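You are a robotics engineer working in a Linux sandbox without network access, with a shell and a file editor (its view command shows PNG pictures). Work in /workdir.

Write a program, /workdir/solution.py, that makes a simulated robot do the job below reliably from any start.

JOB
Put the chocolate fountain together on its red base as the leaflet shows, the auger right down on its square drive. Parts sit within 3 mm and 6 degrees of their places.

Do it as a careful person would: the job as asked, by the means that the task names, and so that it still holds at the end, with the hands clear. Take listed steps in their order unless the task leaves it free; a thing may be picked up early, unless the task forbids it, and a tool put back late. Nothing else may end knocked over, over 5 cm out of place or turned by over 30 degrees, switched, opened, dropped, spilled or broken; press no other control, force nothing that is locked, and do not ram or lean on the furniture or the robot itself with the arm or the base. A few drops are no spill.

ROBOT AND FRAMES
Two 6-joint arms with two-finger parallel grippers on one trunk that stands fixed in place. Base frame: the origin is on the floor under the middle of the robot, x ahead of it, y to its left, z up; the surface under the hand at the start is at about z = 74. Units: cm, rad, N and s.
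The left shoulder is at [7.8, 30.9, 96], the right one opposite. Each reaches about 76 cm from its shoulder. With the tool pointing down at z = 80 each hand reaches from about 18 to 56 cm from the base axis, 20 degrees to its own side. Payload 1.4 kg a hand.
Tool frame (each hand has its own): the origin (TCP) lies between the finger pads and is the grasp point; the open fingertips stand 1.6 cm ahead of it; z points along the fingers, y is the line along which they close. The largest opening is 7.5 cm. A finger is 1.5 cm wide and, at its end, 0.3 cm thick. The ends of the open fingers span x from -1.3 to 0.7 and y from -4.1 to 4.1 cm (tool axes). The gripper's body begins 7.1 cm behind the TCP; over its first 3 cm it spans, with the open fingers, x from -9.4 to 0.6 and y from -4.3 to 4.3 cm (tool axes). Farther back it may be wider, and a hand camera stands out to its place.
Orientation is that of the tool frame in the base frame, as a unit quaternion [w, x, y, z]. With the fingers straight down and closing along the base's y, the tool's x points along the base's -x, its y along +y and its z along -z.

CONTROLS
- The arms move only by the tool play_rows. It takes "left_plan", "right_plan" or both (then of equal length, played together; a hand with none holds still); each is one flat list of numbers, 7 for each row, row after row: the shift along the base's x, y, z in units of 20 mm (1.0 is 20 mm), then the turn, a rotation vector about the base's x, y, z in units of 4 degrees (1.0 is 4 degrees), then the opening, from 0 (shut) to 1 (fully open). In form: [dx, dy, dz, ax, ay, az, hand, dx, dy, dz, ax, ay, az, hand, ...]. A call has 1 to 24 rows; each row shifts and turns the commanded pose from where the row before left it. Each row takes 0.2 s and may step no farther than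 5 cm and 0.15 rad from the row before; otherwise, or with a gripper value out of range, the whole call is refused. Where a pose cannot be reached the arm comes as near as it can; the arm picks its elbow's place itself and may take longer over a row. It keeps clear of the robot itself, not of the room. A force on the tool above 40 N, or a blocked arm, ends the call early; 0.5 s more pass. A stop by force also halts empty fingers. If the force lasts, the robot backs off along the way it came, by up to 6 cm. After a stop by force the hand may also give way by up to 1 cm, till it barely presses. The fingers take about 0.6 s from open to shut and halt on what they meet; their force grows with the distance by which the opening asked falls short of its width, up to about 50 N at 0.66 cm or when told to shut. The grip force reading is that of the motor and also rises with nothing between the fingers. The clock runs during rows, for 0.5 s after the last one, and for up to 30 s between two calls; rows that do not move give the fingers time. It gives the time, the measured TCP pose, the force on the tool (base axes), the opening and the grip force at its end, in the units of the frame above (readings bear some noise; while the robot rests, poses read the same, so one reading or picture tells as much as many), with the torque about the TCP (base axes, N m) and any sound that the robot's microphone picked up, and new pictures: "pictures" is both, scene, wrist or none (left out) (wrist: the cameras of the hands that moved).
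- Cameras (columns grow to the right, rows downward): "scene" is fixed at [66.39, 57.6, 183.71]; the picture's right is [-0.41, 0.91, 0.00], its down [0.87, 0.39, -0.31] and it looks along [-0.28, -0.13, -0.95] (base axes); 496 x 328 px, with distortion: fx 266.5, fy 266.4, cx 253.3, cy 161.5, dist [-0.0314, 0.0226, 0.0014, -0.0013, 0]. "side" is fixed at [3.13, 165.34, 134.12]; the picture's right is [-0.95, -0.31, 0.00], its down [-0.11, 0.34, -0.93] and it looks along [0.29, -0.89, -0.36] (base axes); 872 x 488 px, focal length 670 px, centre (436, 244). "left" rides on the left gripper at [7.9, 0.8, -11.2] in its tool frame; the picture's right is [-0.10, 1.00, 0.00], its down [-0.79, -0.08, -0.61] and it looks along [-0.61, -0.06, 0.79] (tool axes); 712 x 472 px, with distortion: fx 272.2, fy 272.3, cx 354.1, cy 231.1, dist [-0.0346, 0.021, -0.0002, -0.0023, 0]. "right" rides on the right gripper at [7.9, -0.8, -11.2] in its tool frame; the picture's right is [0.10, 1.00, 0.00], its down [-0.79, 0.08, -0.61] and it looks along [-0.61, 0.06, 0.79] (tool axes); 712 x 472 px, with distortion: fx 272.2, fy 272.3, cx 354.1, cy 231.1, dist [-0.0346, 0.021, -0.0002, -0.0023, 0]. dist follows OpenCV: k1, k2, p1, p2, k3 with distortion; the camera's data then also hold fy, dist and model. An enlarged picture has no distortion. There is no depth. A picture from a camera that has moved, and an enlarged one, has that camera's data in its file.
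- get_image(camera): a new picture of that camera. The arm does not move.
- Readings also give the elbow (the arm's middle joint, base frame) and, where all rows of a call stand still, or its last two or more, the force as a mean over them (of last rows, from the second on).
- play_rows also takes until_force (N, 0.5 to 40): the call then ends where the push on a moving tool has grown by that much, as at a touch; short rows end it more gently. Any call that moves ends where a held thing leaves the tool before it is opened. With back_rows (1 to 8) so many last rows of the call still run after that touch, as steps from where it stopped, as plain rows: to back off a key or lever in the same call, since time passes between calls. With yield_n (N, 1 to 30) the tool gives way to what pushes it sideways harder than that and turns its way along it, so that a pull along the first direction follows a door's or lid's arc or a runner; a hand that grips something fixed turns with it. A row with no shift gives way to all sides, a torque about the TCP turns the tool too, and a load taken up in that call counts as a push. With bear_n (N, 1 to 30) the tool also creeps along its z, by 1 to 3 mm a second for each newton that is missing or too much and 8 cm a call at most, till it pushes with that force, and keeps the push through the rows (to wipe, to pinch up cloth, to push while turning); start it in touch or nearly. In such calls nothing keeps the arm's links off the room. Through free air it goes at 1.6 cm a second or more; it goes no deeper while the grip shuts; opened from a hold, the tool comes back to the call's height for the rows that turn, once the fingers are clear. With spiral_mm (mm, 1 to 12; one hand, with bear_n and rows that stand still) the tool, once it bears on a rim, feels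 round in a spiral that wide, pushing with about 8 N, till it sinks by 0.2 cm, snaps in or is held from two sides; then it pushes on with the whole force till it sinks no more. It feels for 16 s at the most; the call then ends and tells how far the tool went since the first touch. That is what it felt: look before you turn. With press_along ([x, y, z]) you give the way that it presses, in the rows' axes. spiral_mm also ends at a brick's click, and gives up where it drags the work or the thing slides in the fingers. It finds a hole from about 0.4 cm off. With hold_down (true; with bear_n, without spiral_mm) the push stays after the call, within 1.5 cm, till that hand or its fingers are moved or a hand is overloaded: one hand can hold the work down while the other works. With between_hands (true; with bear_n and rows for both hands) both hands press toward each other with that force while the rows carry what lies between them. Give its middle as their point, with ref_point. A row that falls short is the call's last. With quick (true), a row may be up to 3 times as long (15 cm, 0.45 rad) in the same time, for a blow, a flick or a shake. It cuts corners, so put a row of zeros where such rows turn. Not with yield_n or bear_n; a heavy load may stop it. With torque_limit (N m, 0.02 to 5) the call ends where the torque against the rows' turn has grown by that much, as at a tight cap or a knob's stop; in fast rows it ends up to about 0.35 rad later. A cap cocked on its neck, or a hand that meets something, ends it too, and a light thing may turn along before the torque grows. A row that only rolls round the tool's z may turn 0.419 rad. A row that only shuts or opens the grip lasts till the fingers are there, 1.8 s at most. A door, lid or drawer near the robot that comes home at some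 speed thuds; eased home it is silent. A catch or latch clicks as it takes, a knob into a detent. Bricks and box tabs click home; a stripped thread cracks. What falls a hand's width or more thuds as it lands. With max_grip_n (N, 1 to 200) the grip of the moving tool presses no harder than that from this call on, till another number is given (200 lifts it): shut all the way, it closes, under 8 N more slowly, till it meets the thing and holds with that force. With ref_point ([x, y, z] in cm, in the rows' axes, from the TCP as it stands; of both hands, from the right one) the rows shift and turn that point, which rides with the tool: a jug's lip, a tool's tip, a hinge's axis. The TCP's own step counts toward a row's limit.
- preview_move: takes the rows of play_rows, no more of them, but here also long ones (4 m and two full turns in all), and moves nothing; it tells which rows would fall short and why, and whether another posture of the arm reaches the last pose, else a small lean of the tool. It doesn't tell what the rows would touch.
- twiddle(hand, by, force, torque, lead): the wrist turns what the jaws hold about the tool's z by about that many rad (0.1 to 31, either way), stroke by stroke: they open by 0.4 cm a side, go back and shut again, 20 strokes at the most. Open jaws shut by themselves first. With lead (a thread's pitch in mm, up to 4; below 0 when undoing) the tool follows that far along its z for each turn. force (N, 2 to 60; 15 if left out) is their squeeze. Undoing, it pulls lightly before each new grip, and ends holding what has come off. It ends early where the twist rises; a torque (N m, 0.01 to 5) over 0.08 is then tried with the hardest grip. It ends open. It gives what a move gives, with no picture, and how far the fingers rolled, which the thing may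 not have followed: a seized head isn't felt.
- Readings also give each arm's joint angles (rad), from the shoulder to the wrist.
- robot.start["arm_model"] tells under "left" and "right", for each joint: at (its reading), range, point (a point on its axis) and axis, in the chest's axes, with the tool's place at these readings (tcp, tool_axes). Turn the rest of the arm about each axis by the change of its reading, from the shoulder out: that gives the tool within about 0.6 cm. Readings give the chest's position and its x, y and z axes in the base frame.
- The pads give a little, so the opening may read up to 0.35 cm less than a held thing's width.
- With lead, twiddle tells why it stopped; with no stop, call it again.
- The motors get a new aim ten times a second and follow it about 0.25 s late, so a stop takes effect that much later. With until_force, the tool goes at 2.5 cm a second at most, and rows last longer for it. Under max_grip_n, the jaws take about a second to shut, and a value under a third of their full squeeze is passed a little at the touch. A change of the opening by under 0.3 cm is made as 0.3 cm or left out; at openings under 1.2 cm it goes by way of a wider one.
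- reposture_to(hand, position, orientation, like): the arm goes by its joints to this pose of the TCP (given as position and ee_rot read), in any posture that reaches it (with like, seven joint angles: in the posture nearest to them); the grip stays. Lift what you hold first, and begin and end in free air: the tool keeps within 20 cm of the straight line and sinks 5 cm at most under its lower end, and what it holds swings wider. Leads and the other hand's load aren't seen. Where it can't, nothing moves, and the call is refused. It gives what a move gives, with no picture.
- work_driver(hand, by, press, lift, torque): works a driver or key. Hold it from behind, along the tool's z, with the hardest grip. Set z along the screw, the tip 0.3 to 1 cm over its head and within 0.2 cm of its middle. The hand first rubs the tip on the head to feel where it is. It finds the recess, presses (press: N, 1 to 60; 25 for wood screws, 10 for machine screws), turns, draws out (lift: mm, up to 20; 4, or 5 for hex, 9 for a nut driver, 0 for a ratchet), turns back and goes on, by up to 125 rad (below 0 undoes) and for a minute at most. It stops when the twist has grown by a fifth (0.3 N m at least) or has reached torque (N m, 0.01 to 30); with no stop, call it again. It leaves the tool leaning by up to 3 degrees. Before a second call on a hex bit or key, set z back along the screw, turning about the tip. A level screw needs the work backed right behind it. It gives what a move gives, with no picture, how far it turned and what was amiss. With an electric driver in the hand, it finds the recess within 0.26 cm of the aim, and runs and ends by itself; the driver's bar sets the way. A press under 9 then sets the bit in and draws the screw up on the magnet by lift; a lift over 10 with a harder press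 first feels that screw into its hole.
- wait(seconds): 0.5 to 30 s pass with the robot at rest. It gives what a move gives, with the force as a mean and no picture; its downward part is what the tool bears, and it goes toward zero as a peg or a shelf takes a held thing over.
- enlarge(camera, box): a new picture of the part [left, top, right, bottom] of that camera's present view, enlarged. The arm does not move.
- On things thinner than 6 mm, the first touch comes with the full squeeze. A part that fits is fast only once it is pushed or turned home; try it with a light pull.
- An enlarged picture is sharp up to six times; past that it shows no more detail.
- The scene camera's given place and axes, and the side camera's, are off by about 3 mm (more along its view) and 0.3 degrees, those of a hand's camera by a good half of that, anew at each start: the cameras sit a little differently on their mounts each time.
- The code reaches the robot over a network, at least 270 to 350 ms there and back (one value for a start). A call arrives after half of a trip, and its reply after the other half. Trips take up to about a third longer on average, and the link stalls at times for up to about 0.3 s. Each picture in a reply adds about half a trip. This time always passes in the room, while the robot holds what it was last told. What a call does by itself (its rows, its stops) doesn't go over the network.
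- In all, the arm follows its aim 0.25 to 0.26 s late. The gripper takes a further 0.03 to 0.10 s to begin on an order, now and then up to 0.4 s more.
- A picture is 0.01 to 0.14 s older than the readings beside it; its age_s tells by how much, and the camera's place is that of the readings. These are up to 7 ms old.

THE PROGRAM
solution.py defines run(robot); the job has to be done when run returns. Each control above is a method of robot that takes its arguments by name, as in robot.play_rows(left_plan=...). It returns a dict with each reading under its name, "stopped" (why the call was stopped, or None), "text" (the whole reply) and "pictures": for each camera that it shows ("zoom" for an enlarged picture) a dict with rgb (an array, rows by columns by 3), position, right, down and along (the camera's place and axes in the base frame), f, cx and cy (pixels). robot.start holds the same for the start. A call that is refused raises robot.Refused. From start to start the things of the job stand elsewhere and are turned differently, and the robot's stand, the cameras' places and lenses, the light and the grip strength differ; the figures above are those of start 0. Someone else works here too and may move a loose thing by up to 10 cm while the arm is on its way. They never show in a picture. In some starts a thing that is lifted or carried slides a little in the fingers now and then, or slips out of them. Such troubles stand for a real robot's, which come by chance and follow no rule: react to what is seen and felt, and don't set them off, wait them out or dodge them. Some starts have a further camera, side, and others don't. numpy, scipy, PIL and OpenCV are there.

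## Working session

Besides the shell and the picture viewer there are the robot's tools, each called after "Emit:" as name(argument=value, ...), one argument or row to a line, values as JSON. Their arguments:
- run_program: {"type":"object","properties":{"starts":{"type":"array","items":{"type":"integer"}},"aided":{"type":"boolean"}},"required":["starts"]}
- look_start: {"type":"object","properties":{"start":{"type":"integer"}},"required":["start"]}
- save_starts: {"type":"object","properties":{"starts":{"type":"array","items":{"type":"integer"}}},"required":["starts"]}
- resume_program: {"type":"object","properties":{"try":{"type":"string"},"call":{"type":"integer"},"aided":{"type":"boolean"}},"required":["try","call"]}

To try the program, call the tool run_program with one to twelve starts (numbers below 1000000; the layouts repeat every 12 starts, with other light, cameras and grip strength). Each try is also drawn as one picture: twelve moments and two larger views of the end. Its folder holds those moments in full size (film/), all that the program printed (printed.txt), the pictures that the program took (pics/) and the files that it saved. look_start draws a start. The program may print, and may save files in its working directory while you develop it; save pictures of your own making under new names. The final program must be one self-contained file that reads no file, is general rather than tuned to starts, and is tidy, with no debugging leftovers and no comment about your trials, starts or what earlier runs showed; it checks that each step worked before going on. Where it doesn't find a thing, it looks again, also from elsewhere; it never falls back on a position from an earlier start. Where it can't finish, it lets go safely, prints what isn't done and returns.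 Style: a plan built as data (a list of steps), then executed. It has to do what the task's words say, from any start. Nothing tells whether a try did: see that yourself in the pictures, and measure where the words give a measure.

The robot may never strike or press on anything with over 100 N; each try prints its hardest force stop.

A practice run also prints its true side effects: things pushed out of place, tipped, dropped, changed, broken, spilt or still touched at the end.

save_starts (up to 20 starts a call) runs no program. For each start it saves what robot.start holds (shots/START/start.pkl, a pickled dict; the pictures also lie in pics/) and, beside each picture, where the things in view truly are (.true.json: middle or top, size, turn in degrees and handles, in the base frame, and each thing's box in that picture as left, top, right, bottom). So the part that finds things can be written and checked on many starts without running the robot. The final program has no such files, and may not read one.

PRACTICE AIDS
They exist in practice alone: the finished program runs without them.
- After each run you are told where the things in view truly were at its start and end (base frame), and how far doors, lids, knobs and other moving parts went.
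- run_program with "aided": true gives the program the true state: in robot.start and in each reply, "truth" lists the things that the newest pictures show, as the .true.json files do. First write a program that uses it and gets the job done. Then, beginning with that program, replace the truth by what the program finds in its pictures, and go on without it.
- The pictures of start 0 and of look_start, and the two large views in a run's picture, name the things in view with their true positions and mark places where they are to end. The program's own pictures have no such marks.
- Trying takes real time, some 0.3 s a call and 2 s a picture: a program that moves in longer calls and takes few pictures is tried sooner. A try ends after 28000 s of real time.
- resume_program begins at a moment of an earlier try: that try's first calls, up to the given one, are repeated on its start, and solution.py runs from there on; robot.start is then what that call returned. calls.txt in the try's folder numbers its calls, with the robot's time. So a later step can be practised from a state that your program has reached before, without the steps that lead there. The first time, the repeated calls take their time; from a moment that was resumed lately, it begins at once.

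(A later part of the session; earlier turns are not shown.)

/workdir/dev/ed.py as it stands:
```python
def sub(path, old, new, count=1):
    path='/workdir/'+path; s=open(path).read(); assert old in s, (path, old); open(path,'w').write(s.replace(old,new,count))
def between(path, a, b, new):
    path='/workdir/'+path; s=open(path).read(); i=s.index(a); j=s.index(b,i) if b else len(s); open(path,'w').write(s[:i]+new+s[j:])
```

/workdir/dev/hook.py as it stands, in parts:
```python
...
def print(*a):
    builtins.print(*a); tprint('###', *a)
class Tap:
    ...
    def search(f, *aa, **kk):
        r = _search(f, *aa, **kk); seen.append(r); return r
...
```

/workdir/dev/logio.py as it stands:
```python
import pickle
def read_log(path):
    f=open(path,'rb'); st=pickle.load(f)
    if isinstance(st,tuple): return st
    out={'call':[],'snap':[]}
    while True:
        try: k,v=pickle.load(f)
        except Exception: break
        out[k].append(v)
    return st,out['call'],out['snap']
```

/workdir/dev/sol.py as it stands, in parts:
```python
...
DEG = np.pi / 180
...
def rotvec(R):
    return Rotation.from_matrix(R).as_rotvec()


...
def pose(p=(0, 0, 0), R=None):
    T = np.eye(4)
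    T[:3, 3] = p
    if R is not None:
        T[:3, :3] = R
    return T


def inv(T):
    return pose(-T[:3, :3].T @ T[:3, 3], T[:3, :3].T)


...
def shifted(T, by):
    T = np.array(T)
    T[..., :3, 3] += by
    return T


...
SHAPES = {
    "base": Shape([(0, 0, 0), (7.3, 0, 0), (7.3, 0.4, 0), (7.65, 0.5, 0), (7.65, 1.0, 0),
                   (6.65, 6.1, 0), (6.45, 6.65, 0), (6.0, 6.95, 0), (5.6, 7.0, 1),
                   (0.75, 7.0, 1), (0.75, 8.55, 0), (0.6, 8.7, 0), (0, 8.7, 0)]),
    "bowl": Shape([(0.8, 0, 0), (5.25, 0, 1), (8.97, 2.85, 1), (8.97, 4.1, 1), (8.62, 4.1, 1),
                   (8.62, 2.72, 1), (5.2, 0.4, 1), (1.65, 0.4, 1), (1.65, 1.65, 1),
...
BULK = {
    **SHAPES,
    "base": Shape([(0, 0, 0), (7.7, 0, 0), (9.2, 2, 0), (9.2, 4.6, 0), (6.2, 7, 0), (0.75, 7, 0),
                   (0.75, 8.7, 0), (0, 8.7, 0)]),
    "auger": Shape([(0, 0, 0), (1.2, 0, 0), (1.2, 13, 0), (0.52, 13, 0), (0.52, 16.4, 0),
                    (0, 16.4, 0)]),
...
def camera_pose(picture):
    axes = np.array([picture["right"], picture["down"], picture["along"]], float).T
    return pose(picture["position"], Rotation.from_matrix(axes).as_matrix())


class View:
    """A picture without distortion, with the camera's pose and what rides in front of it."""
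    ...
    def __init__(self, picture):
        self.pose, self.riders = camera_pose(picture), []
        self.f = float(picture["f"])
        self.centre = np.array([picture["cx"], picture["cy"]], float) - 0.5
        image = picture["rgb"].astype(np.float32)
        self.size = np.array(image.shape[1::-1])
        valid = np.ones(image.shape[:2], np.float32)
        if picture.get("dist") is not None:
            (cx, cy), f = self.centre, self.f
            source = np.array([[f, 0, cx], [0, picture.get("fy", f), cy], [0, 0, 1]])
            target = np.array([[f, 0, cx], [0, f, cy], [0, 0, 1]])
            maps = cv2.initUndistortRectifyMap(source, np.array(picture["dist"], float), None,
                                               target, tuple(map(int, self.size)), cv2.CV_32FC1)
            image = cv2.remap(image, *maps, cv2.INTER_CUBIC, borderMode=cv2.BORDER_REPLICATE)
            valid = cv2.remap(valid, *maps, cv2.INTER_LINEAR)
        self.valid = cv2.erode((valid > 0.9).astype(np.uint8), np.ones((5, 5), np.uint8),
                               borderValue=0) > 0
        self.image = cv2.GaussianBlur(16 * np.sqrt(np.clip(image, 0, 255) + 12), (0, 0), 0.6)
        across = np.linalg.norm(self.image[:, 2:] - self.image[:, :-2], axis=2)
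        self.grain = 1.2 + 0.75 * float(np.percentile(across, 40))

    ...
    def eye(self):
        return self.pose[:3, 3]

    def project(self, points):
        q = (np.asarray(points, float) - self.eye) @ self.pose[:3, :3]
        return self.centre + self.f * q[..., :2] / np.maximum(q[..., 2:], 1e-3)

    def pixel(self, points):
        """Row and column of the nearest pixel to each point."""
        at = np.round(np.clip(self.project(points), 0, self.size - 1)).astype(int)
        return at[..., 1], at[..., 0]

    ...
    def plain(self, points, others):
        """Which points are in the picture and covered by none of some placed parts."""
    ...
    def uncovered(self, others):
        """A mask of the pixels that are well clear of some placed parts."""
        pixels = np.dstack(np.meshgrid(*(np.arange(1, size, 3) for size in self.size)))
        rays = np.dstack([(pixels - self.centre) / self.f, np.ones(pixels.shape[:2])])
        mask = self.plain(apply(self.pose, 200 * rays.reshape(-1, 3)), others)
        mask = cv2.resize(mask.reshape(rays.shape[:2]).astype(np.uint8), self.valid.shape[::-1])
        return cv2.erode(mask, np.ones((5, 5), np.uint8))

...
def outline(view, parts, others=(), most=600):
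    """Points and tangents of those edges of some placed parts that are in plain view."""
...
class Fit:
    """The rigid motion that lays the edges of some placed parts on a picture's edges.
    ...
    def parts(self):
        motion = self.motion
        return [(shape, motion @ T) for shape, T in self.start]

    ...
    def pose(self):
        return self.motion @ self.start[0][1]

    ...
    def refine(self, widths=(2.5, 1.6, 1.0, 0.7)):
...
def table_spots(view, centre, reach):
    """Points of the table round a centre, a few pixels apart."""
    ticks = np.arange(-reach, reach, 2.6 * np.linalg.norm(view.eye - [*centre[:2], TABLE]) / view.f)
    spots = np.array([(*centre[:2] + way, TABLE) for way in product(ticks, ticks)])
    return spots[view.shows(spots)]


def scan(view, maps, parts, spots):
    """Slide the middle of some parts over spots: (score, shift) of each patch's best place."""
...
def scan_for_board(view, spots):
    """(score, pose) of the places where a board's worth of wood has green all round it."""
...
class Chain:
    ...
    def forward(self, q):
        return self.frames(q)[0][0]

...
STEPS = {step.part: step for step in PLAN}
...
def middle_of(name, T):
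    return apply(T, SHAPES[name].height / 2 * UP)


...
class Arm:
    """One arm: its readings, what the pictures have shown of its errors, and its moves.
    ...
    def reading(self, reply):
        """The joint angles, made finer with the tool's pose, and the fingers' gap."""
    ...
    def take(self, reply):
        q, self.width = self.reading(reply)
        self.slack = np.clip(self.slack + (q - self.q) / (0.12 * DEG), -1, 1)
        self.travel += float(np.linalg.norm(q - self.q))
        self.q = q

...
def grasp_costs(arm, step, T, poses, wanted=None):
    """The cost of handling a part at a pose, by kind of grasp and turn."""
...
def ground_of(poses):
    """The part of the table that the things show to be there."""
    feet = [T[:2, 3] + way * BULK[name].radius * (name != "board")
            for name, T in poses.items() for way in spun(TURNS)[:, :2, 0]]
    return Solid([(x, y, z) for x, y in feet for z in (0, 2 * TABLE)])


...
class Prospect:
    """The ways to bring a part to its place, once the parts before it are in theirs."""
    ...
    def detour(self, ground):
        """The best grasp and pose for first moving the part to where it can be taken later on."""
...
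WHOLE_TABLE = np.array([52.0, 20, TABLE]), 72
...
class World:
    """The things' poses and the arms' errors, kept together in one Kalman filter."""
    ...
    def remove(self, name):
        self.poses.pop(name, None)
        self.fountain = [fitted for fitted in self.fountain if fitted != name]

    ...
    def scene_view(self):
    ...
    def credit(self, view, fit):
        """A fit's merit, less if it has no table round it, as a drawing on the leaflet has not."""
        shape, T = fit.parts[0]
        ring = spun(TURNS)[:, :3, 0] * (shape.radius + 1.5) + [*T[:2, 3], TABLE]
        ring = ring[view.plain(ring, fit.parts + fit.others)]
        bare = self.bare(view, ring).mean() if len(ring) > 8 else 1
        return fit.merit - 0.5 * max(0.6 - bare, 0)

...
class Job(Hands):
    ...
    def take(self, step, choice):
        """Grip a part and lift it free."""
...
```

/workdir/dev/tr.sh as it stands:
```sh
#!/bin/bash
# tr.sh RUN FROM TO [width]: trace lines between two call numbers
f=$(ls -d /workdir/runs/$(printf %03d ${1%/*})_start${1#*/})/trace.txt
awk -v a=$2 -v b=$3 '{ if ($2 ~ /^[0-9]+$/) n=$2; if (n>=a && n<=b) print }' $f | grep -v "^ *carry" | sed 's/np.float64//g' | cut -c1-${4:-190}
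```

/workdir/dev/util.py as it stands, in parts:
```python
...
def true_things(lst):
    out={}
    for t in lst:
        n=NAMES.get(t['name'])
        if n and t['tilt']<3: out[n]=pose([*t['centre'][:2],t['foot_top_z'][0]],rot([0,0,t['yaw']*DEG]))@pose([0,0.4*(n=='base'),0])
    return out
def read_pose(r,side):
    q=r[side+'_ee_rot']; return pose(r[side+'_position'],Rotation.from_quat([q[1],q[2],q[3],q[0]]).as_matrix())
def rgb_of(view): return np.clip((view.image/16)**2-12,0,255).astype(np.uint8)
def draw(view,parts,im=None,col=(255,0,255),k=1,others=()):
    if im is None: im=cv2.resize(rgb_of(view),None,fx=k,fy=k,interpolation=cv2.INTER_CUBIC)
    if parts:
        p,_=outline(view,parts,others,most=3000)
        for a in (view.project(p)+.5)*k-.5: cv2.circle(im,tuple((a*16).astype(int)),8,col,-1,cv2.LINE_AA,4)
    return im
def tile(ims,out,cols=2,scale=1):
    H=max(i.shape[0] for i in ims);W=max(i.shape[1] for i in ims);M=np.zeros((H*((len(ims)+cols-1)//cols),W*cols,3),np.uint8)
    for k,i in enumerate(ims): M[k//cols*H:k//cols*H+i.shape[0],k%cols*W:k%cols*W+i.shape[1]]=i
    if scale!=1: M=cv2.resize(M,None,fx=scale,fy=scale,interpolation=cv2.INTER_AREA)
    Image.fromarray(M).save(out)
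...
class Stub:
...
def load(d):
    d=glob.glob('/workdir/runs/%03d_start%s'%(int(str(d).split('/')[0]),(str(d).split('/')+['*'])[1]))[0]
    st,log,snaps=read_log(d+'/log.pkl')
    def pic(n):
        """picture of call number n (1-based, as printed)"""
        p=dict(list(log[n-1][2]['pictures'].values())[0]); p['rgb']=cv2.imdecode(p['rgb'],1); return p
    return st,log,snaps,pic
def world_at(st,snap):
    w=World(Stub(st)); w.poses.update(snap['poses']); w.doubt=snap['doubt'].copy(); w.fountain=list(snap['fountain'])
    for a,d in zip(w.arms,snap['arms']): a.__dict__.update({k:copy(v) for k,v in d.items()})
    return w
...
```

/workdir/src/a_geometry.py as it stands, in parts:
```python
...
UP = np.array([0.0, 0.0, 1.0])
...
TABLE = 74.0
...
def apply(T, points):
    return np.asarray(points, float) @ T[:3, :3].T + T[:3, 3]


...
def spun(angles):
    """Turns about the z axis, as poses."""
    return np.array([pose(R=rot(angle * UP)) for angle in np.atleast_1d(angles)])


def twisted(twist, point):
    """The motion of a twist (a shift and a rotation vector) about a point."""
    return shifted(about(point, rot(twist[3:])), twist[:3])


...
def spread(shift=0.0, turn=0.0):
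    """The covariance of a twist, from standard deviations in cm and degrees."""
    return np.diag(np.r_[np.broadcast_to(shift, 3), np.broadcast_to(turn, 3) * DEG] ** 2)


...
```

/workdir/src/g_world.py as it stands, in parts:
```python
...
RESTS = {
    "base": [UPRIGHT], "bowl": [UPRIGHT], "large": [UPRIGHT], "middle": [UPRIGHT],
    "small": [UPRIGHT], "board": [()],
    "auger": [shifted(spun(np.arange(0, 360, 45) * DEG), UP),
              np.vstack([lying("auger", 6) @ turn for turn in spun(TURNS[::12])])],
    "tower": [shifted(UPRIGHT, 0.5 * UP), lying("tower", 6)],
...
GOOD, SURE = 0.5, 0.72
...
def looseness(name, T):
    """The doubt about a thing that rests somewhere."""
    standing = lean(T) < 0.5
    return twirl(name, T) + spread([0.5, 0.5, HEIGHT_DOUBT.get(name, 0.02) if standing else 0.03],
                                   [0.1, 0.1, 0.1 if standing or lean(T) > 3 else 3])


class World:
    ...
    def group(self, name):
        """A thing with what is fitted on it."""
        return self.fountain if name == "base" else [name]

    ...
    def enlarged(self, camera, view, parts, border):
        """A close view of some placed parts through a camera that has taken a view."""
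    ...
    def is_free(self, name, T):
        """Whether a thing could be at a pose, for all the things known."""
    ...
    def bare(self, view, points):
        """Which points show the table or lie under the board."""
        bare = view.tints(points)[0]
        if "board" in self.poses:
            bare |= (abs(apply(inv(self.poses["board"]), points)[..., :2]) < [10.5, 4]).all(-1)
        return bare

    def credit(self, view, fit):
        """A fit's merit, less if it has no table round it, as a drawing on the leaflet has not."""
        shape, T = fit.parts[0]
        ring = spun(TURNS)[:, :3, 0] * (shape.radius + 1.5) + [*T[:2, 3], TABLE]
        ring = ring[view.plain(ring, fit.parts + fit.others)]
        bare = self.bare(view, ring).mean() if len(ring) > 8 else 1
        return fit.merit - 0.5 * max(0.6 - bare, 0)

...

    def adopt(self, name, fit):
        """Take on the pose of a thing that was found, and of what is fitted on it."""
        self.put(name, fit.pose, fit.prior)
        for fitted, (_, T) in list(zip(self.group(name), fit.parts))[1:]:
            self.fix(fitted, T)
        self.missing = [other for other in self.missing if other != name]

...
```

View /tmp/a.png

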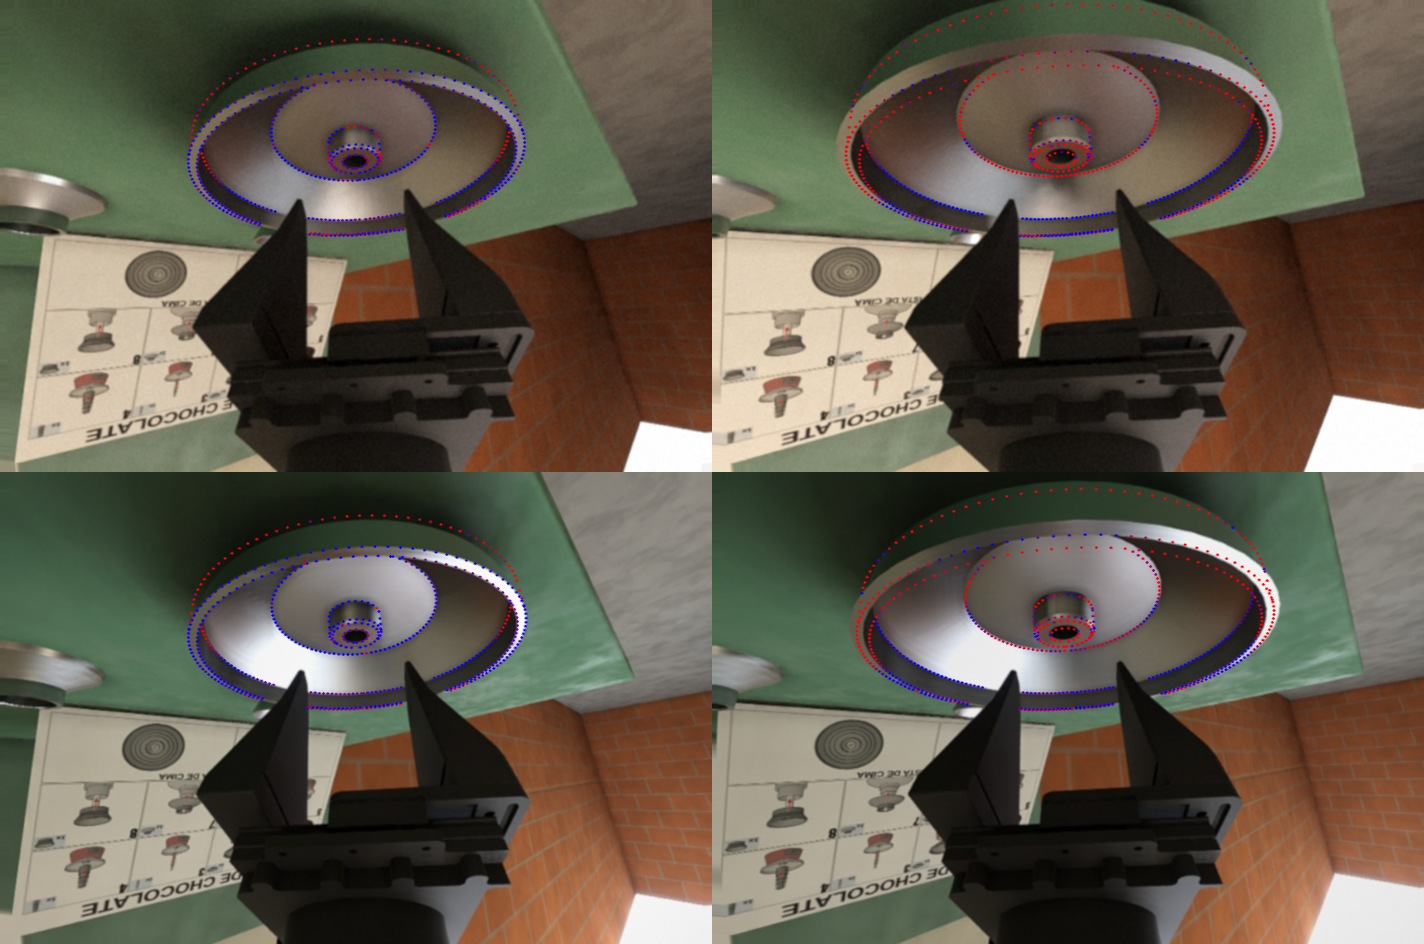

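```bash
cd /workdir && cat > dev/an41.py <<'EOF'
from util import *
allv=[]
for d in sorted(glob.glob('/workdir/runs/01[78]_start*')):
    st,log,snaps=read_log(d+'/log.pkl'); last=st; out=[]
    mount={s:inv(read_pose(st,s))@camera_pose(st['pictures'][s]) for s in('left','right')}
    for i,(name,k,r) in enumerate(log):
        if 'left_position' in r: last=r; lastk=k
        if name=='get_image' and k['camera']!='scene':
            s=k['camera']; T=camera_pose(r['pictures'][s])@inv(mount[s]); P=read_pose(last,s)
            dd=T[:3,3]-P[:3,3]; a=np.linalg.norm(rotvec(T[:3,:3]@P[:3,:3].T))/DEG
            allv.append((np.linalg.norm(dd),a))
            if np.linalg.norm(dd)>0.12: out.append((i+1,dd.round(2).tolist(),round(a,2)))
    print(os.path.basename(d),out)
print(np.percentile(np.array(allv),[50,90,97,99,100],axis=0))
EOF
cd dev && python3 an41.py | sed 's/np.float64//g' | cut -c1-330
```

```text
017_start2 [(32, [-0.02, -0.13, 0.09], (0.15)), (35, [-0.03, -0.12, 0.08], (0.09)), (38, [-0.04, -0.15, 0.08], (0.11)), (40, [-0.0, -0.13, 0.07], (0.13)), (102, [0.05, -0.11, 0.05], (0.17)), (228, [0.0, -0.11, 0.08], (0.14)), (230, [0.03, -0.1, 0.07], (0.11)), (232, [0.01, -0.08, 0.09], (0.14)), (349, [-0.08, -0.08, -0.04], (0.2
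017_start8 [(39, [0.01, 0.11, -0.07], (0.14)), (45, [-0.32, -0.04, -0.44], (0.57)), (76, [0.06, 0.14, -0.06], (0.11)), (78, [-0.04, 0.11, -0.09], (0.19)), (86, [0.01, 0.11, -0.07], (0.12)), (93, [0.06, 0.09, 0.13], (0.2)), (95, [-0.05, 0.1, -0.05], (0.18)), (192, [0.12, 0.02, 0.11], (0.1)), (233, [-0.09, 0.11, 0.02], (0.22)), (2
018_start128 [(42, [-0.02, 0.18, -0.08], (0.14)), (48, [-0.21, -0.05, -0.21], (0.38)), (50, [0.31, -0.05, 0.13], (0.71)), (81, [-0.02, -0.15, -0.05], (0.19)), (116, [0.03, 0.17, -0.09], (0.21)), (118, [0.01, 0.15, -0.03], (0.11)), (122, [0.01, 0.18, -0.08], (0.14)), (129, [0.01, 0.14, -0.15], (0.25)), (139, [0.17, 0.06, 0.1], (0
018_start24 [(117, [0.11, -0.04, -0.07], (0.11))]
018_start25 [(36, [-0.05, 0.04, 0.17], (0.14)), (165, [-0.0, -0.14, 0.07], (0.19)), (214, [-0.1, -0.06, -0.03], (0.11)), (232, [0.02, -0.11, 0.08], (0.13)), (310, [-0.12, -0.02, 0.09], (0.1)), (312, [-0.11, 0.08, 0.05], (0.19))]
018_start26 [(24, [-0.03, -0.06, 0.12], (0.18)), (29, [-0.06, -0.11, 0.09], (0.09)), (31, [-0.07, -0.12, 0.08], (0.08)), (36, [-0.04, -0.08, 0.11], (0.1)), (41, [-0.05, -0.1, 0.17], (0.23)), (45, [-0.1, -0.11, 0.03], (0.02)), (47, [-0.05, -0.13, 0.01], (0.12)), (89, [0.07, 0.04, 0.12], (0.13)), (92, [-0.04, -0.1, 0.06], (0.06)),
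018_start27 [(31, [-0.08, 0.03, -0.18], (0.17)), (34, [-0.03, -0.12, -0.09], (0.09)), (39, [-0.03, -0.12, 0.0], (0.09)), (42, [-0.03, -0.13, -0.05], (0.09)), (113, [0.08, -0.01, -0.1], (0.17)), (223, [0.08, -0.11, 0.04], (0.19)), (230, [0.08, 0.04, 0.26], (0.24)), (299, [0.03, -0.0, -0.14], (0.25))]
018_start28 [(33, [0.01, 0.1, 0.06], (0.12)), (170, [-0.01, 0.06, 0.11], (0.08)), (277, [-0.01, 0.13, 0.08], (0.08))]
018_start29 [(29, [0.34, 0.08, 0.52], (0.84)), (78, [0.02, 0.01, 0.13], (0.06)), (82, [0.03, -0.07, 0.15], (0.26)), (87, [0.01, -0.04, 0.16], (0.16)), (105, [-0.05, -0.04, 0.1], (0.13)), (247, [-0.01, -0.01, 0.12], (0.11)), (249, [-0.06, -0.03, 0.14], (0.09)), (255, [-0.05, -0.02, 0.11], (0.12)), (289, [-0.03, -0.03, 0.13], (0.0
018_start30 [(19, [-0.06, -0.11, 0.05], (0.2)), (27, [-0.12, -0.04, -0.04], (0.11)), (34, [-0.16, 0.0, -0.04], (0.11)), (40, [-0.15, 0.03, -0.07], (0.2)), (111, [-0.05, -0.1, 0.04], (0.24)), (118, [-0.07, -0.09, 0.07], (0.18)), (198, [-0.07, -0.09, 0.03], (0.13)), (200, [-0.1, -0.1, 0.07], (0.19)), (204, [-0.1, -0.07, 0.04], (0.
018_start31 [(80, [-0.05, -0.1, 0.1], (0.17)), (84, [-0.14, -0.1, 0.01], (0.25)), (86, [-0.14, -0.07, 0.07], (0.14)), (88, [-0.15, -0.11, 0.04], (0.18)), (91, [-0.1, -0.09, 0.03], (0.04)), (111, [-0.05, -0.09, 0.07], (0.15)), (113, [-0.07, -0.07, 0.12], (0.17)), (115, [-0.05, -0.09, 0.07], (0.09)), (118, [-0.06, -0.09, 0.09], (0
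018_start33 [(35, [0.09, 0.06, 0.06], (0.28)), (257, [0.12, 0.06, 0.01], (0.17)), (270, [0.13, 0.08, 0.04], (0.18)), (273, [0.07, 0.04, -0.09], (0.08))]
018_start34 [(27, [0.17, 0.02, 0.05], (0.17)), (29, [0.13, 0.03, 0.06], (0.15)), (31, [0.17, 0.0, 0.07], (0.19)), (34, [0.16, 0.11, 0.09], (0.17)), (328, [0.14, -0.05, 0.02], (0.31))]
018_start35 [(76, [-0.0, 0.03, -0.13], (0.15)), (171, [0.09, -0.03, -0.11], (0.07)), (199, [0.07, -0.05, -0.12], (0.18)), (207, [0.12, 0.09, -0.04], (0.07)), (325, [0.04, -0.02, -0.12], (0.15))]
[[0.07 0.12]
 [0.13 0.2 ]
 [0.16 0.25]
 [0.2  0.31]
 [0.63 0.84]]
```

```bash
cd /workdir && cat > dev/an42.py <<'EOF'
from util import *
for d in sorted(glob.glob('/workdir/runs/018_start*'))[:7]:
    st,log,snaps=read_log(d+'/log.pkl'); last=st; s='left'
    arm=Arm(Stub(st),s); rows=[]
    for i,(name,k,r) in enumerate(log):
        if 'left_position' in r: last=r; lastk=k
        if name=='get_image' and k['camera']==s:
            P=arm.chain.forward(arm.reading(last)[0]); C=camera_pose(r['pictures'][s]); pl=np.array(lastk.get(s+'_plan',[0]*7)).reshape(-1,7)
            rows.append((i+1,P,C,abs(pl[:,:6]).max(),read_pose(last,s)))
    for which in (1,4):
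      A=np.vstack([np.c_[np.eye(3),r[which][:3,:3]] for r in rows]); y=np.concatenate([r[2][:3,3]-r[which][:3,3] for r in rows])
      for M in (A[:,3:],A):
        x=np.linalg.lstsq(M,y,rcond=None)[0]; res=(y-M@x).reshape(-1,3); print(os.path.basename(d),which,x,'med',np.median(np.linalg.norm(res,axis=1)).round(3),'90%',np.percentile(np.linalg.norm(res,axis=1),90).round(3))
    print('   mount',arm.mount[:3,3],[(r[0],round(float(r[3]),1),e.round(2).tolist()) for r,e in zip(rows,res) if np.linalg.norm(e)>.12][:6])
EOF
cd dev && python3 an42.py | cut -c1-250
```

```text
018_start128 1 [  7.88   0.84 -11.26] med 0.073 90% 0.164
018_start128 1 [  0.06   0.09   0.02   7.9    0.78 -11.26] med 0.037 90% 0.088
018_start128 4 [  7.88   0.85 -11.26] med 0.074 90% 0.169
018_start128 4 [  0.06   0.09   0.02   7.9    0.77 -11.26] med 0.037 90% 0.089
   mount [  7.84   0.87 -11.28] [(48, 1.0, [-0.2, -0.06, -0.11]), (50, 1.2, [0.24, -0.02, 0.0]), (152, 1.1, [-0.11, -0.04, -0.04])]
018_start24 1 [  7.83   0.76 -11.22] med 0.045 90% 0.089
018_start24 1 [  0.08   0.02   0.03   7.9    0.78 -11.24] med 0.028 90% 0.051
018_start24 4 [  7.83   0.76 -11.22] med 0.048 90% 0.092
018_start24 4 [  0.08   0.02   0.03   7.9    0.78 -11.24] med 0.032 90% 0.053
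   mount [  7.8    0.78 -11.27] []
018_start25 1 [  7.92   0.74 -11.3 ] med 0.044 90% 0.084
018_start25 1 [ -0.05  -0.06  -0.01   7.88   0.77 -11.27] med 0.027 90% 0.059
018_start25 4 [  7.92   0.74 -11.31] med 0.047 90% 0.089
018_start25 4 [ -0.05  -0.06  -0.01   7.88   0.77 -11.27] med 0.03 90% 0.068
   mount [  7.97   0.73 -11.27] [(72, 1.2, [0.08, -0.04, 0.08]), (214, 0.1, [-0.09, -0.05, -0.08])]
018_start26 1 [  7.9    0.7  -11.31] med 0.054 90% 0.097
018_start26 1 [ -0.11  -0.04   0.07   7.91   0.78 -11.21] med 0.03 90% 0.068
018_start26 4 [  7.9    0.7  -11.31] med 0.056 90% 0.097
018_start26 4 [ -0.11  -0.03   0.07   7.91   0.78 -11.21] med 0.033 90% 0.071
   mount [  7.98   0.73 -11.27] [(26, 1.2, [0.05, -0.04, -0.13])]
018_start27 1 [  7.85   0.71 -11.22] med 0.044 90% 0.109
018_start27 1 [  0.02  -0.09   0.06   7.91   0.77 -11.22] med 0.029 90% 0.05
018_start27 4 [  7.85   0.71 -11.23] med 0.047 90% 0.107
018_start27 4 [  0.01  -0.09   0.06   7.91   0.78 -11.22] med 0.032 90% 0.055
   mount [  7.86   0.71 -11.27] [(31, 1.3, [-0.1, 0.05, -0.12])]
018_start28 1 [  7.91   0.82 -11.29] med 0.04 90% 0.074
018_start28 1 [ -0.05   0.04   0.02   7.89   0.78 -11.25] med 0.029 90% 0.044
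018_start28 4 [  7.9    0.82 -11.29] med 0.04 90% 0.074
018_start28 4 [ -0.05   0.04   0.01   7.89   0.77 -11.26] med 0.031 90% 0.048
   mount [  7.97   0.8  -11.24] []
018_start29 1 [  7.92   0.75 -11.32] med 0.034 90% 0.061
018_start29 1 [ -0.08   0.02   0.01   7.87   0.78 -11.25] med 0.027 90% 0.051
018_start29 4 [  7.92   0.75 -11.32] med 0.038 90% 0.062
018_start29 4 [ -0.08   0.03   0.02   7.88   0.78 -11.25] med 0.031 90% 0.057
   mount [  7.98   0.78 -11.25] []
```

```bash
cd /workdir && dev/tr.sh 18/128 171 200 200 | grep -v "   held" | head -24; cat > dev/an43.py <<'EOF'
from util import *
st,log,snaps,pic=load('18/128')
w=world_at(st,snaps[-1][2]); P=w.poses; step=STEPS['tower']
for n,T in P.items(): print(n,T[:3,3],T[:3,2])
T=P['tower']; pr=Prospect(w.arms,step,P)
for a in w.arms:
    sp=step._replace(grips=step.grips+step.spares)
    c=grasp_costs(a,sp,T,P); print(a.side,c.min(1), pr.seating[a].min(1))
print(pr.detour(ground_of(P)))
v=View(pic(5)); ims=[cv2.resize(rgb_of(v),None,fx=2,fy=2,interpolation=cv2.INTER_CUBIC), cv2.imread('/workdir/runs/018_start128/look0167.jpg')[...,::-1]]
tile(ims,'/tmp/a.png',2,.75)
EOF
cd dev && python3 an43.py
```

```text
  look 171 l w3.2 [26.8, -5.5, 90.3] corr [0.11, 0.06, 0.03] 0.11deg auger:0.60/280 bowl:0.72/208 middle:0.76/203 large:0.73/195 board:0.95/150 tower:0.31/81 base:0.79/26
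chase 171 t=360 tower  False
  hunt 171 tower True 4.7s [([31.0, -17.0], (0.36)), ([30.0, -14.0], (0.32)), ([19.0, -25.0], (0.27)), ([31.0, -16.0], (0.55)), ([31.0, -16.0], (0.6)), ([38.0, -32.0], (0.32))] err[-0.14, 0.58, 0.04] 
  look 174 l w0.85 [26.6, -5.3, 92.6] corr [0.02, -0.03, 0.01] 0.04deg auger:0.60/259 bowl:0.78/203 middle:0.75/195 large:0.73/194 board:0.94/108 tower:0.30/78
chase 174 t=369 tower  False
  hunt 174 tower True 6.6s [([31.0, -18.0], (0.38)), ([34.0, -18.0], (0.38)), ([32.0, -14.0], (0.3)), ([31.0, -17.0], (0.5)), ([37.0, -31.0], (0.41)), ([32.0, -14.0], (0.39))] err[-0.01, 0.45, 0.02] t
seat 174 t=369 left auger
  look 176 l w0.85 [37.6, 13.2, 102.6] corr [0.01, -0.11, 0.01] 0.12deg auger:0.60/260 bowl:0.71/522 crown:0.62/103 board:0.96/70 tower:0.28/72
chase 176 t=380 tower  False
  hunt 176 tower True 2.0s [([30.0, -13.0], (0.22)), ([33.0, -21.0], (0.2)), ([31.0, -19.0], (0.17)), ([31.0, -17.0], (0.54)), ([26.0, -8.0], (0.37)), ([22.0, -20.0], (0.35))] err[0.0, 0.45, 0.05] til
thread 177 t=386 left auger  10.0 0.12
  look 178 l w0.85 [46.7, 8.9, 100.9] corr [0.15, 0.12, 0.05] 0.24deg auger:0.59/259 bowl:0.76/334 large:0.78/198 small:0.65/107
  look 183 l w0.85 [46.6, 9.1, 98.9] corr [-0.08, -0.12, 0.02] 0.16deg auger:0.59/260 bowl:0.75/426 large:0.76/200 small:0.60/98
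home 183 t=393 left auger 
  look 186 l w0.85 [46.6, 9.2, 98.1] corr [-0.01, -0.01, 0.0] 0.01deg auger:0.56/257 bowl:0.75/463 large:0.75/197 small:0.62/96
inspect 189 t=402 left auger
  look 190 l w3.26 [45.9, 9.6, 104.2] corr [-0.06, -0.01, -0.04] 0.08deg bowl:0.79/257 large:0.78/188 auger:0.65/152 small:0.60/112
### tower: no hand can take the tower to its place
### tower: no hand can take the tower to its place
### tower: no hand can take the tower to its place
### tower: no hand can take the tower to its place
### tower: no hand can take the tower to its place
### tower: no hand can take the tower to its place
### tower: no hand can take the tower to its place
base [47.1   8.95 73.99] [-0. -0.  1.]
large [ 54.4  -16.55  73.98] [-0. -0.  1.]
middle [ 24.11 -21.64  73.99] [-0. -0.  1.]
small [68.71  3.32 73.99] [ 0. -0.  1.]
board [31.76 -4.31 74.01] [0. 0. 1.]
tower [ 30.27 -15.9   76.27] [ 0.19 -0.9  -0.39]
bowl [47.14  8.99 81.  ] [-0. -0.  1.]
crown [59.14 30.13 74.  ] [0. 0. 1.]
drive [47.1   8.95 82.69] [0. 0. 1.]
auger [47.14  8.99 82.79] [0. 0. 1.]
left [inf inf inf inf inf inf inf inf inf inf inf] [0.6  0.46 1.47 0.39 0.36 0.38]
right [inf inf inf inf inf inf inf inf inf inf inf] [ inf 1.72  inf 0.56 0.4  0.36]
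(Choice(cost=inf, arm=None, grasp=None, grip=None), None)
```

View /tmp/a.png

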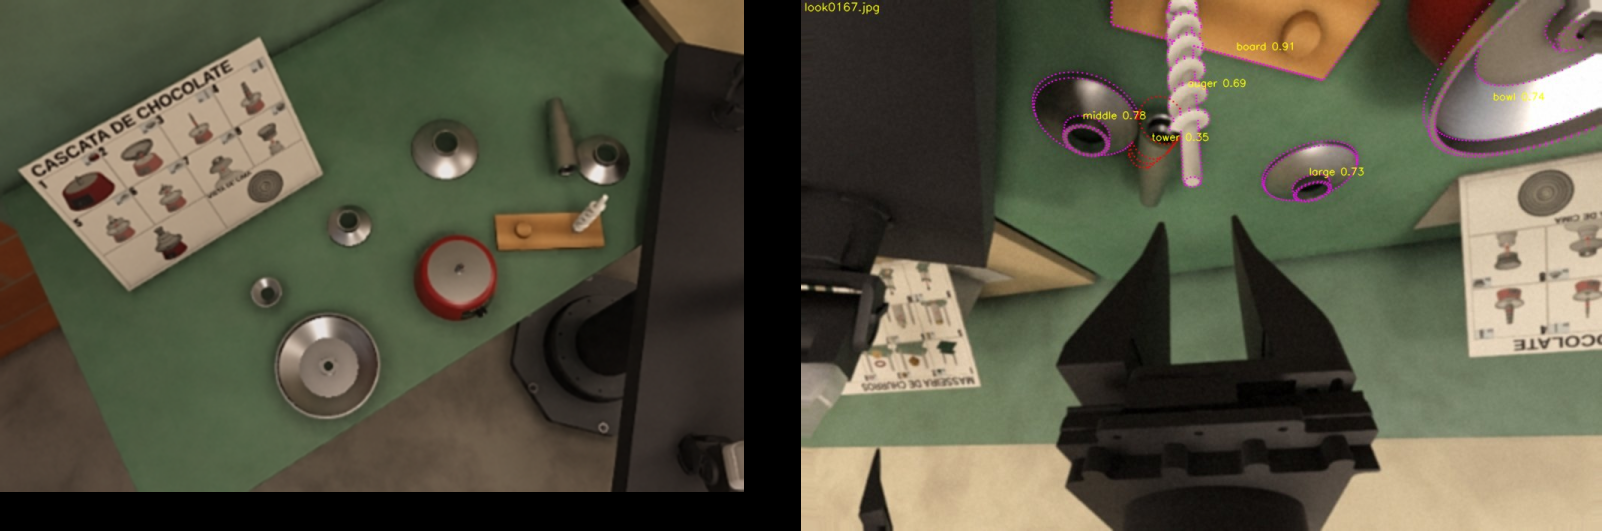

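```bash
cd /workdir && cat > dev/an44.py <<'EOF'
from util import *
import sol
class Cam(Stub):
    def get_image(s,camera): return {'pictures':{'scene':s.p}}
def scene(run,n):
    st,log,snaps,pic=load(run); r=Cam(st); r.p=pic(n); w=World(r)
    last=[l[2] for l in log[:n] if 'left_position' in l[2]][-1]
    for a in w.arms: a.take(last)
    return w,w.scene_view(),true_things(st['truth']),st
if __name__=='__main__':
    w,v,P,st=scene('18/128',5)
    for n in ('base','bowl','large','middle','small','board','auger'): w.poses[n]=shifted(P[n],[-.15,.6,0])
    w.missing=['tower','crown']
    seeds=[]; _s=sol.scan
    def sc(view,maps,parts,spots):
        r=_s(view,maps,parts,spots); seeds.extend((s,shifted(parts[0][1],sh)) for s,sh in r); sc.maps=maps; sc.spots=spots; return r
    sol.scan=sc
    for leads in w.leads('tower',v,*WHOLE_TABLE):
        seeds.sort(key=lambda s:-s[0]); d=[np.linalg.norm(middle_of('tower',T)[:2]-[33,-23.7]) for s,T in seeds]
        print([(i,round(seeds[i][0],2),round(d[i],1)) for i in range(len(d)) if d[i]<2][:6],[round(s,2) for s,_ in seeds[:10]])
        print([(middle_of('tower',f.pose).round(),round(f.merit,2),round(w.credit(v,f),2)) for f in leads])
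        im=draw(v,[],k=2)
        for s,T in seeds[:25]: im=draw(v,[(SHAPES['tower'],T)],im,k=2)
        seeds.clear()
    m=cv2.resize((sc.maps.max(0)*255).astype(np.uint8),None,fx=2,fy=2); m=np.dstack([m]*3)
    for p in v.project(sc.spots)*2: m[int(p[1]),int(p[0])]=(255,0,0)
    tile([im,m],'/tmp/a.png',2,.8)
EOF
cd dev && python3 an44.py | sed 's/np.float64//g;s/np.float32//g'
```

```text
[] [(0.53), (0.51), (0.5), (0.44), (0.43), (0.41), (0.41), (0.39), (0.38), (0.37)]
[(array([78., 21., 82.]), (0.53), (0.53)), (array([84.,  1., 82.]), (0.48), (0.39)), (array([39., -1., 82.]), (0.37), (0.37))]
[(20, (0.46), (0.9)), (22, (0.46), (1.2)), (26, (0.45), (0.9)), (31, (0.45), (1.2)), (42, (0.44), (1.2)), (55, (0.43), (0.9))] [(0.6), (0.58), (0.54), (0.52), (0.5), (0.5), (0.49), (0.49), (0.48), (0.48)]
[(array([34., -4., 76.]), (0.57), (0.57)), (array([34., -4., 76.]), (0.53), (0.53)), (array([34., -3., 76.]), (0.51), (0.51))]
```

View /tmp/a.png

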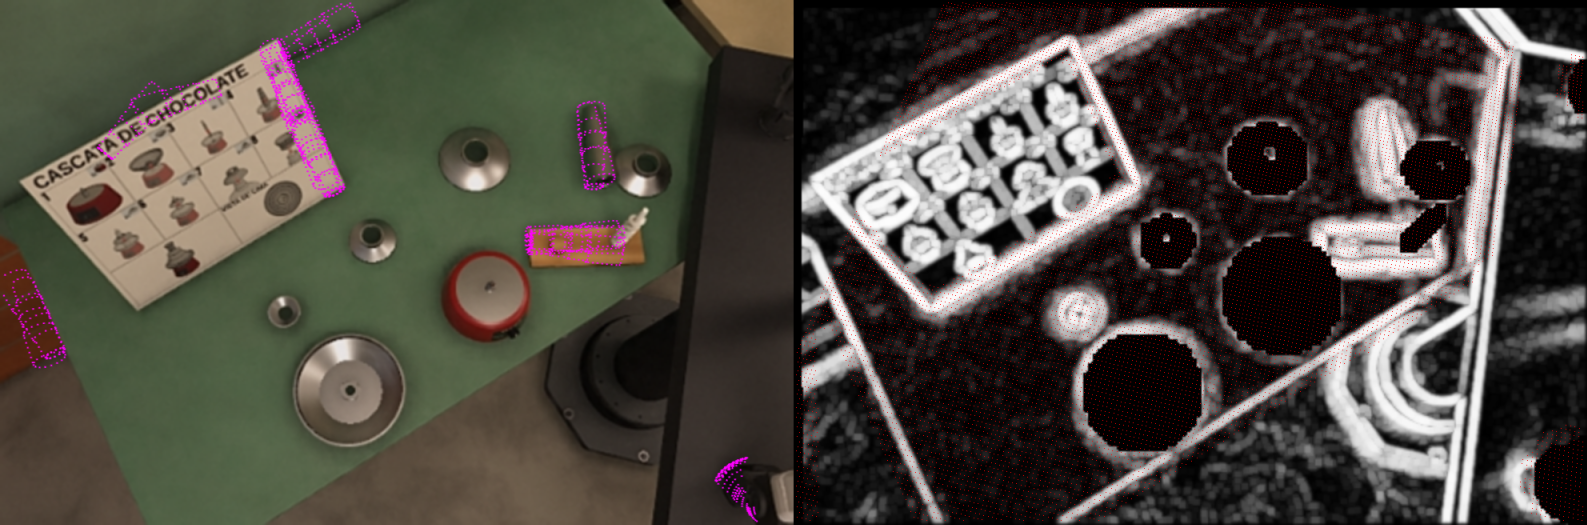

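```bash
cd /workdir && PYTHONPATH=dev python3 - <<'EOF'
from ed import *
P='src/g_world.py'
between(P,'    def credit','    def adopt','''    def halo(self, view, parts, others):
        """The share of bare table round a thing; a drawing on the leaflet has little."""
        shape, T = parts[0]
        axis = apply(T, np.linspace(0, shape.height, 3)[:, None] * UP) * [1, 1, 0] + TABLE * UP
        ring = np.vstack(axis[:, None] + circle(shape.radius + 1.5))
        ring = ring[view.plain(ring, parts + others)]
        return self.bare(view, ring).mean() if len(ring) > 8 else 1

    def unexplained(self, view, names):
        """A mask of the pixels that the things known, but for some, do not account for."""
        known = {n: T for n, T in self.poses.items() if n not in (*names, *self.missing)}
        board = known.pop("board", None)
        clear = view.uncovered([(BULK[name], T) for name, T in known.items()])
        if board is not None:
            rim = view.project(apply(board, SHAPES["board"].lines[4:8])[:, 0])
            cv2.polylines(clear, [np.clip(rim, -9999, 9999).round().astype(np.int32)], True, 0, 7)
        return clear

    def leads(self, name, view, centre, reach):
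        """For each way of resting, rough fits at the likeliest places of a thing near a point."""
        names = self.group(name)
        own = [(SHAPES[n], inv(self.poses[name]) @ self.poses[n] if n != name else np.eye(4))
               for n in names]
        others, clear = self.others(*names, *self.missing), self.unexplained(view, names)
        spots = table_spots(view, centre, reach)
        rings = spots[:, None] + circle(SHAPES[name].radius + 2)
        spots = spots[(self.bare(view, rings) | (clear[view.pixel(rings)] == 0)).mean(1) > 0.3]
        maps = view.loose_maps * clear

        def placed(T):
            return [(shape, T @ P) for shape, P in own]

        def distinct(ranked, count):
            kept = []
            for _, T in sorted(ranked, key=lambda entry: -entry[0]):
                if len(kept) < count and self.is_free(name, T) and all(
                        np.linalg.norm(middle_of(name, T) - middle_of(name, P)) > 2.5
                        or np.linalg.norm(T[:3, :3] - P[:3, :3]) > 0.8 for P in kept):
                    kept.append(T)
            return kept

        for rests in RESTS[name] if len(spots) else ():
            seeds = scan_for_board(view, spots) if name == "board" else []
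            for rest in (shifted(rest, TABLE * UP) for rest in rests):
                seeds += [(score, shifted(rest, shift))
                          for score, shift in scan(view, maps, placed(rest), spots)]
            fits = [Fit(view, placed(T), looseness(name, T), others).refine()
                    for T in distinct(seeds, 24)]
            ranked = [(fit.merit + 0.6 * self.halo(view, fit.parts, others)
                       + 0.3 * clear[view.pixel(outline(view, fit.parts)[0])].mean(), fit.pose)
                      for fit in fits if fit.count]
            yield [Fit(view, placed(T), looseness(name, T), others) for T in distinct(ranked, 5)]

    def hunt(self, name, camera, view, centre, reach, askew=False):
        """Seek a thing on the table near a point, checking the likeliest places close up."""
        best, credit = None, GOOD
        for leads in self.leads(name, view, centre, reach):
            for lead in leads:
                close = self.enlarged(camera, view, lead.parts, 2.5) if camera else view
                for loose in (0, 1) if askew else (0,):
                    prior = lead.prior + loose * spread([0.5, 0.5, 1], 10)
                    fit = Fit(close, lead.parts, prior, lead.others).search()
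                    doubt = 0.5 * max(0.6 - self.halo(view, fit.parts, fit.others), 0) + 0.1 * loose
                    if fit.merit - doubt > credit:
                        best, credit = fit, fit.merit - doubt
                if best and best.view is close and credit > SURE - 0.1:
                    break
            if credit > SURE:
                break
        return best

''')
sub('src/a_geometry.py','def twisted','''def circle(radius, count=12):
    return radius * spun(np.arange(count) * 2 * np.pi / count)[:, :3, 0]


def twisted''')
EOF
python3 build.py dev/hook.py; cat > dev/seedtest.py <<'EOF'
from an44 import *
def truth_pose(t):
    return np.array(t['centre'][:2])
runs=sys.argv[1:]
for run in runs:
    w,v,P,st=scene(run,5); log=load(run)[1]; tr={NAMES[t['name']]:t for t in log[4][2]['truth'] if t['name'] in NAMES}; out=[]; t0=time.time()
    for name in list(w.missing):
        true=np.array(tr[name]['centre'][:2]); got=None
        place=(w.poses['board'][:3,3],14) if name=='auger' else WHOLE_TABLE
        for g,leads in enumerate(w.leads(name,v,*place)):
            if name=='tower' and g==0 and tr[name]['tilt']>45: continue
            d=[np.linalg.norm(middle_of(name,f.pose)[:2]-true) for f in leads]
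            hit=[i for i,x in enumerate(d) if x<1.6]
            if hit: got=leads[hit[0]]
            out.append(f"{name}:{hit[:2] if name=='tower' else hit[:1]}"); break
        if got: w.adopt(name,got)
    print(run,' '.join(o for o in out if not o.endswith(':[0]')),f'{time.time()-t0:.0f}s',flush=True)
EOF
cd dev; export OMP_NUM_THREADS=1; (python3 seedtest.py 16/0 16/1 16/2 16/3 16/4 16/5 16/6 16/7 16/8 16/9 16/10 16/11 17/8 > /tmp/p1 2>&1 & python3 seedtest.py 18/24 18/25 18/26 18/27 18/28 18/29 18/30 18/31 18/33 18/34 18/35 18/128 > /tmp/p2 2>&1; wait; cat /tmp/p1 /tmp/p2)
```

```text
Traceback (most recent call last):
  File "/workdir/dev/seedtest.py", line 8, in <module>
    true=np.array(tr[name]['centre'][:2]); got=None
                  ~~^^^^^^
KeyError: 'board'
Traceback (most recent call last):
  File "/workdir/dev/seedtest.py", line 8, in <module>
    true=np.array(tr[name]['centre'][:2]); got=None
                  ~~^^^^^^
KeyError: 'board'
```

```bash
cd /workdir/dev; sed -i "s/for t in log\[4\]\[2\]\['truth'\] if/for t in st['truth']+log[4][2]['truth'] if/" seedtest.py; export OMP_NUM_THREADS=1; (python3 seedtest.py 16/0 16/1 16/2 16/3 16/4 16/5 16/6 16/7 16/8 16/9 16/10 16/11 17/8 > /tmp/p1 2>&1 & python3 seedtest.py 18/24 18/25 18/26 18/27 18/28 18/29 18/30 18/31 18/33 18/34 18/35 18/128 > /tmp/p2 2>&1; wait; cat /tmp/p1 /tmp/p2)
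```

```text
16/0  4s
16/1 tower:[1] 4s
16/2  5s
16/3  5s
16/4 tower:[1] 4s
16/5  5s
16/6 tower:[] 4s
16/7  4s
16/8 tower:[0, 1] 12s
16/9  4s
16/10 auger:[3] tower:[1] 4s
16/11  5s
17/8 tower:[0, 1] 12s
18/24  4s
18/25 auger:[] 4s
18/26  4s
18/27 tower:[] 4s
18/28 auger:[] 4s
18/29  4s
18/30 tower:[] 4s
18/31 auger:[] 5s
18/33  5s
18/34 tower:[3] 4s
18/35 tower:[2] 4s
18/128  14s
```

```bash
cd /workdir/dev; cat > an45.py <<'EOF'
from an44 import *
ims=[]
for run,name in [a.split(':') for a in sys.argv[1:]]:
    w,v,P,st=scene(run,5); log=load(run)[1]; tr=true_things(st['truth']+log[4][2]['truth'])
    for n in list(w.missing):
        if n==name: break
        w.poses[n]=tr[n]; w.missing.remove(n)
    place=(w.poses['board'][:3,3],14) if name=='auger' else WHOLE_TABLE
    seeds=[]; _s=scan
    def sc(view,maps,parts,spots):
        r=_s(view,maps,parts,spots); seeds.extend((s,shifted(parts[0][1],sh)) for s,sh in r); return r
    sol.scan=sc
    leads=next(w.leads(name,v,*place)); clear=w.unexplained(v,[name])
    seeds.sort(key=lambda s:-s[0]); print(run,name,[(i,round(float(s),2)) for i,(s,T) in enumerate(seeds) if np.linalg.norm((T-tr[name])[:2,3])<1.6][:3],round(float(seeds[0][0]),2))
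    im=draw(v,[],k=3)
    for f in leads+[Fit(v,[(SHAPES[name],tr[name])],looseness(name,tr[name]),leads[0].others)]:
        f.refine(); print('  ',f.pose[:3,3],round(f.merit,2),f.count,round(w.halo(v,f.parts,f.others),2),clear[v.pixel(outline(v,f.parts)[0])].mean().round(2)); im=draw(v,f.parts,im,k=3)
    c=(v.project(tr[name][:3,3])*3).astype(int); ims.append(np.pad(im,((300,300),(300,300),(0,0)))[c[1]+100:c[1]+500,c[0]+50:c[0]+550])
tile(ims,'/tmp/a.png',3)
EOF
python3 an45.py 16/6:tower 18/27:tower 18/34:tower 18/25:auger 18/28:auger 18/31:auger
```

```text
16/6 tower [] 0.58
   [75.56 14.06 74.29] 0.38 84 1.0 1.0
   [-19.91  10.39  74.36] 0.3 69 1 0.9
   [ 19.25 -37.13  74.53] 0.25 80 1.0 1.0
   [ 18.87 -20.45  74.8 ] 0.25 82 1.0 1.0
   [38.73  5.02 74.4 ] 0.4 84 1.0 0.4
   [35.34  4.55 74.87] 0.74 83 1.0 0.47
18/27 tower [] 0.54
   [68.97  5.11 74.57] 0.39 82 1.0 1.0
   [ 20.54 -49.91  74.55] 0.31 80 1.0 1.0
   [ 59.59 -49.73  74.03] 0.27 74 1.0 1.0
   [ 67.16 -41.89  74.29] 0.23 74 1.0 1.0
   [ 26.67 -32.56  74.13] 0.26 82 1.0 0.72
   [43.18 16.39 74.03] 0.53 82 0.9 0.73
18/34 tower [(3, 0.47)] 0.56
   [68.3   9.82 74.65] 0.41 82 1.0 1.0
   [ 63.54 -43.27  74.12] 0.27 78 1.0 1.0
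   [ 79.62 -12.71  74.29] 0.46 79 0.67 1.0
   [41.37 16.95 74.28] 0.57 82 0.56 0.76
   [ 40.42 -20.95  74.2 ] 0.3 82 1.0 0.74
   [41.42 16.87 74.06] 0.56 82 0.56 0.76
18/25 auger [(32, 0.2), (33, 0.19), (34, 0.19)] 0.48
   [30.36 26.31 75.  ] 0.55 65 1.0 0.82
   [30.42 26.33 75.  ] 0.53 68 1.0 0.81
   [30.4  26.35 75.  ] 0.54 69 1.0 0.81
   [30.59 17.65 75.  ] 0.48 65 1.0 0.89
   [30.69 17.71 75.  ] 0.47 64 1.0 0.83
   [29.62 14.97 75.  ] 0.74 69 1 0.56
18/28 auger [(1, 0.5), (11, 0.42), (14, 0.39)] 0.52
   [28.47 23.28 75.  ] 0.72 44 1 0.93
   [28.53 23.18 75.  ] 0.72 53 1 1.0
   [28.38 23.6  75.  ] 0.63 50 1 0.98
   [28.93 18.04 75.  ] 0.48 56 1 0.86
   [28.51 23.25 75.  ] 0.73 53 1 0.98
   [29.2  16.22 75.  ] 0.66 54 1 0.56
18/31 auger [(0, 0.52), (1, 0.5), (2, 0.49)] 0.52
   [25.39 -4.61 75.  ] 0.49 65 1 0.86
   [32.55  2.88 75.  ] 0.58 60 1 0.85
   [26.15 -5.15 75.  ] 0.64 60 1 0.67
   [32.55  3.18 75.  ] 0.57 65 1 0.83
   [26.16 -5.18 75.  ] 0.63 61 1 0.66
   [26.16 -5.24 75.  ] 0.63 63 1 0.67
```

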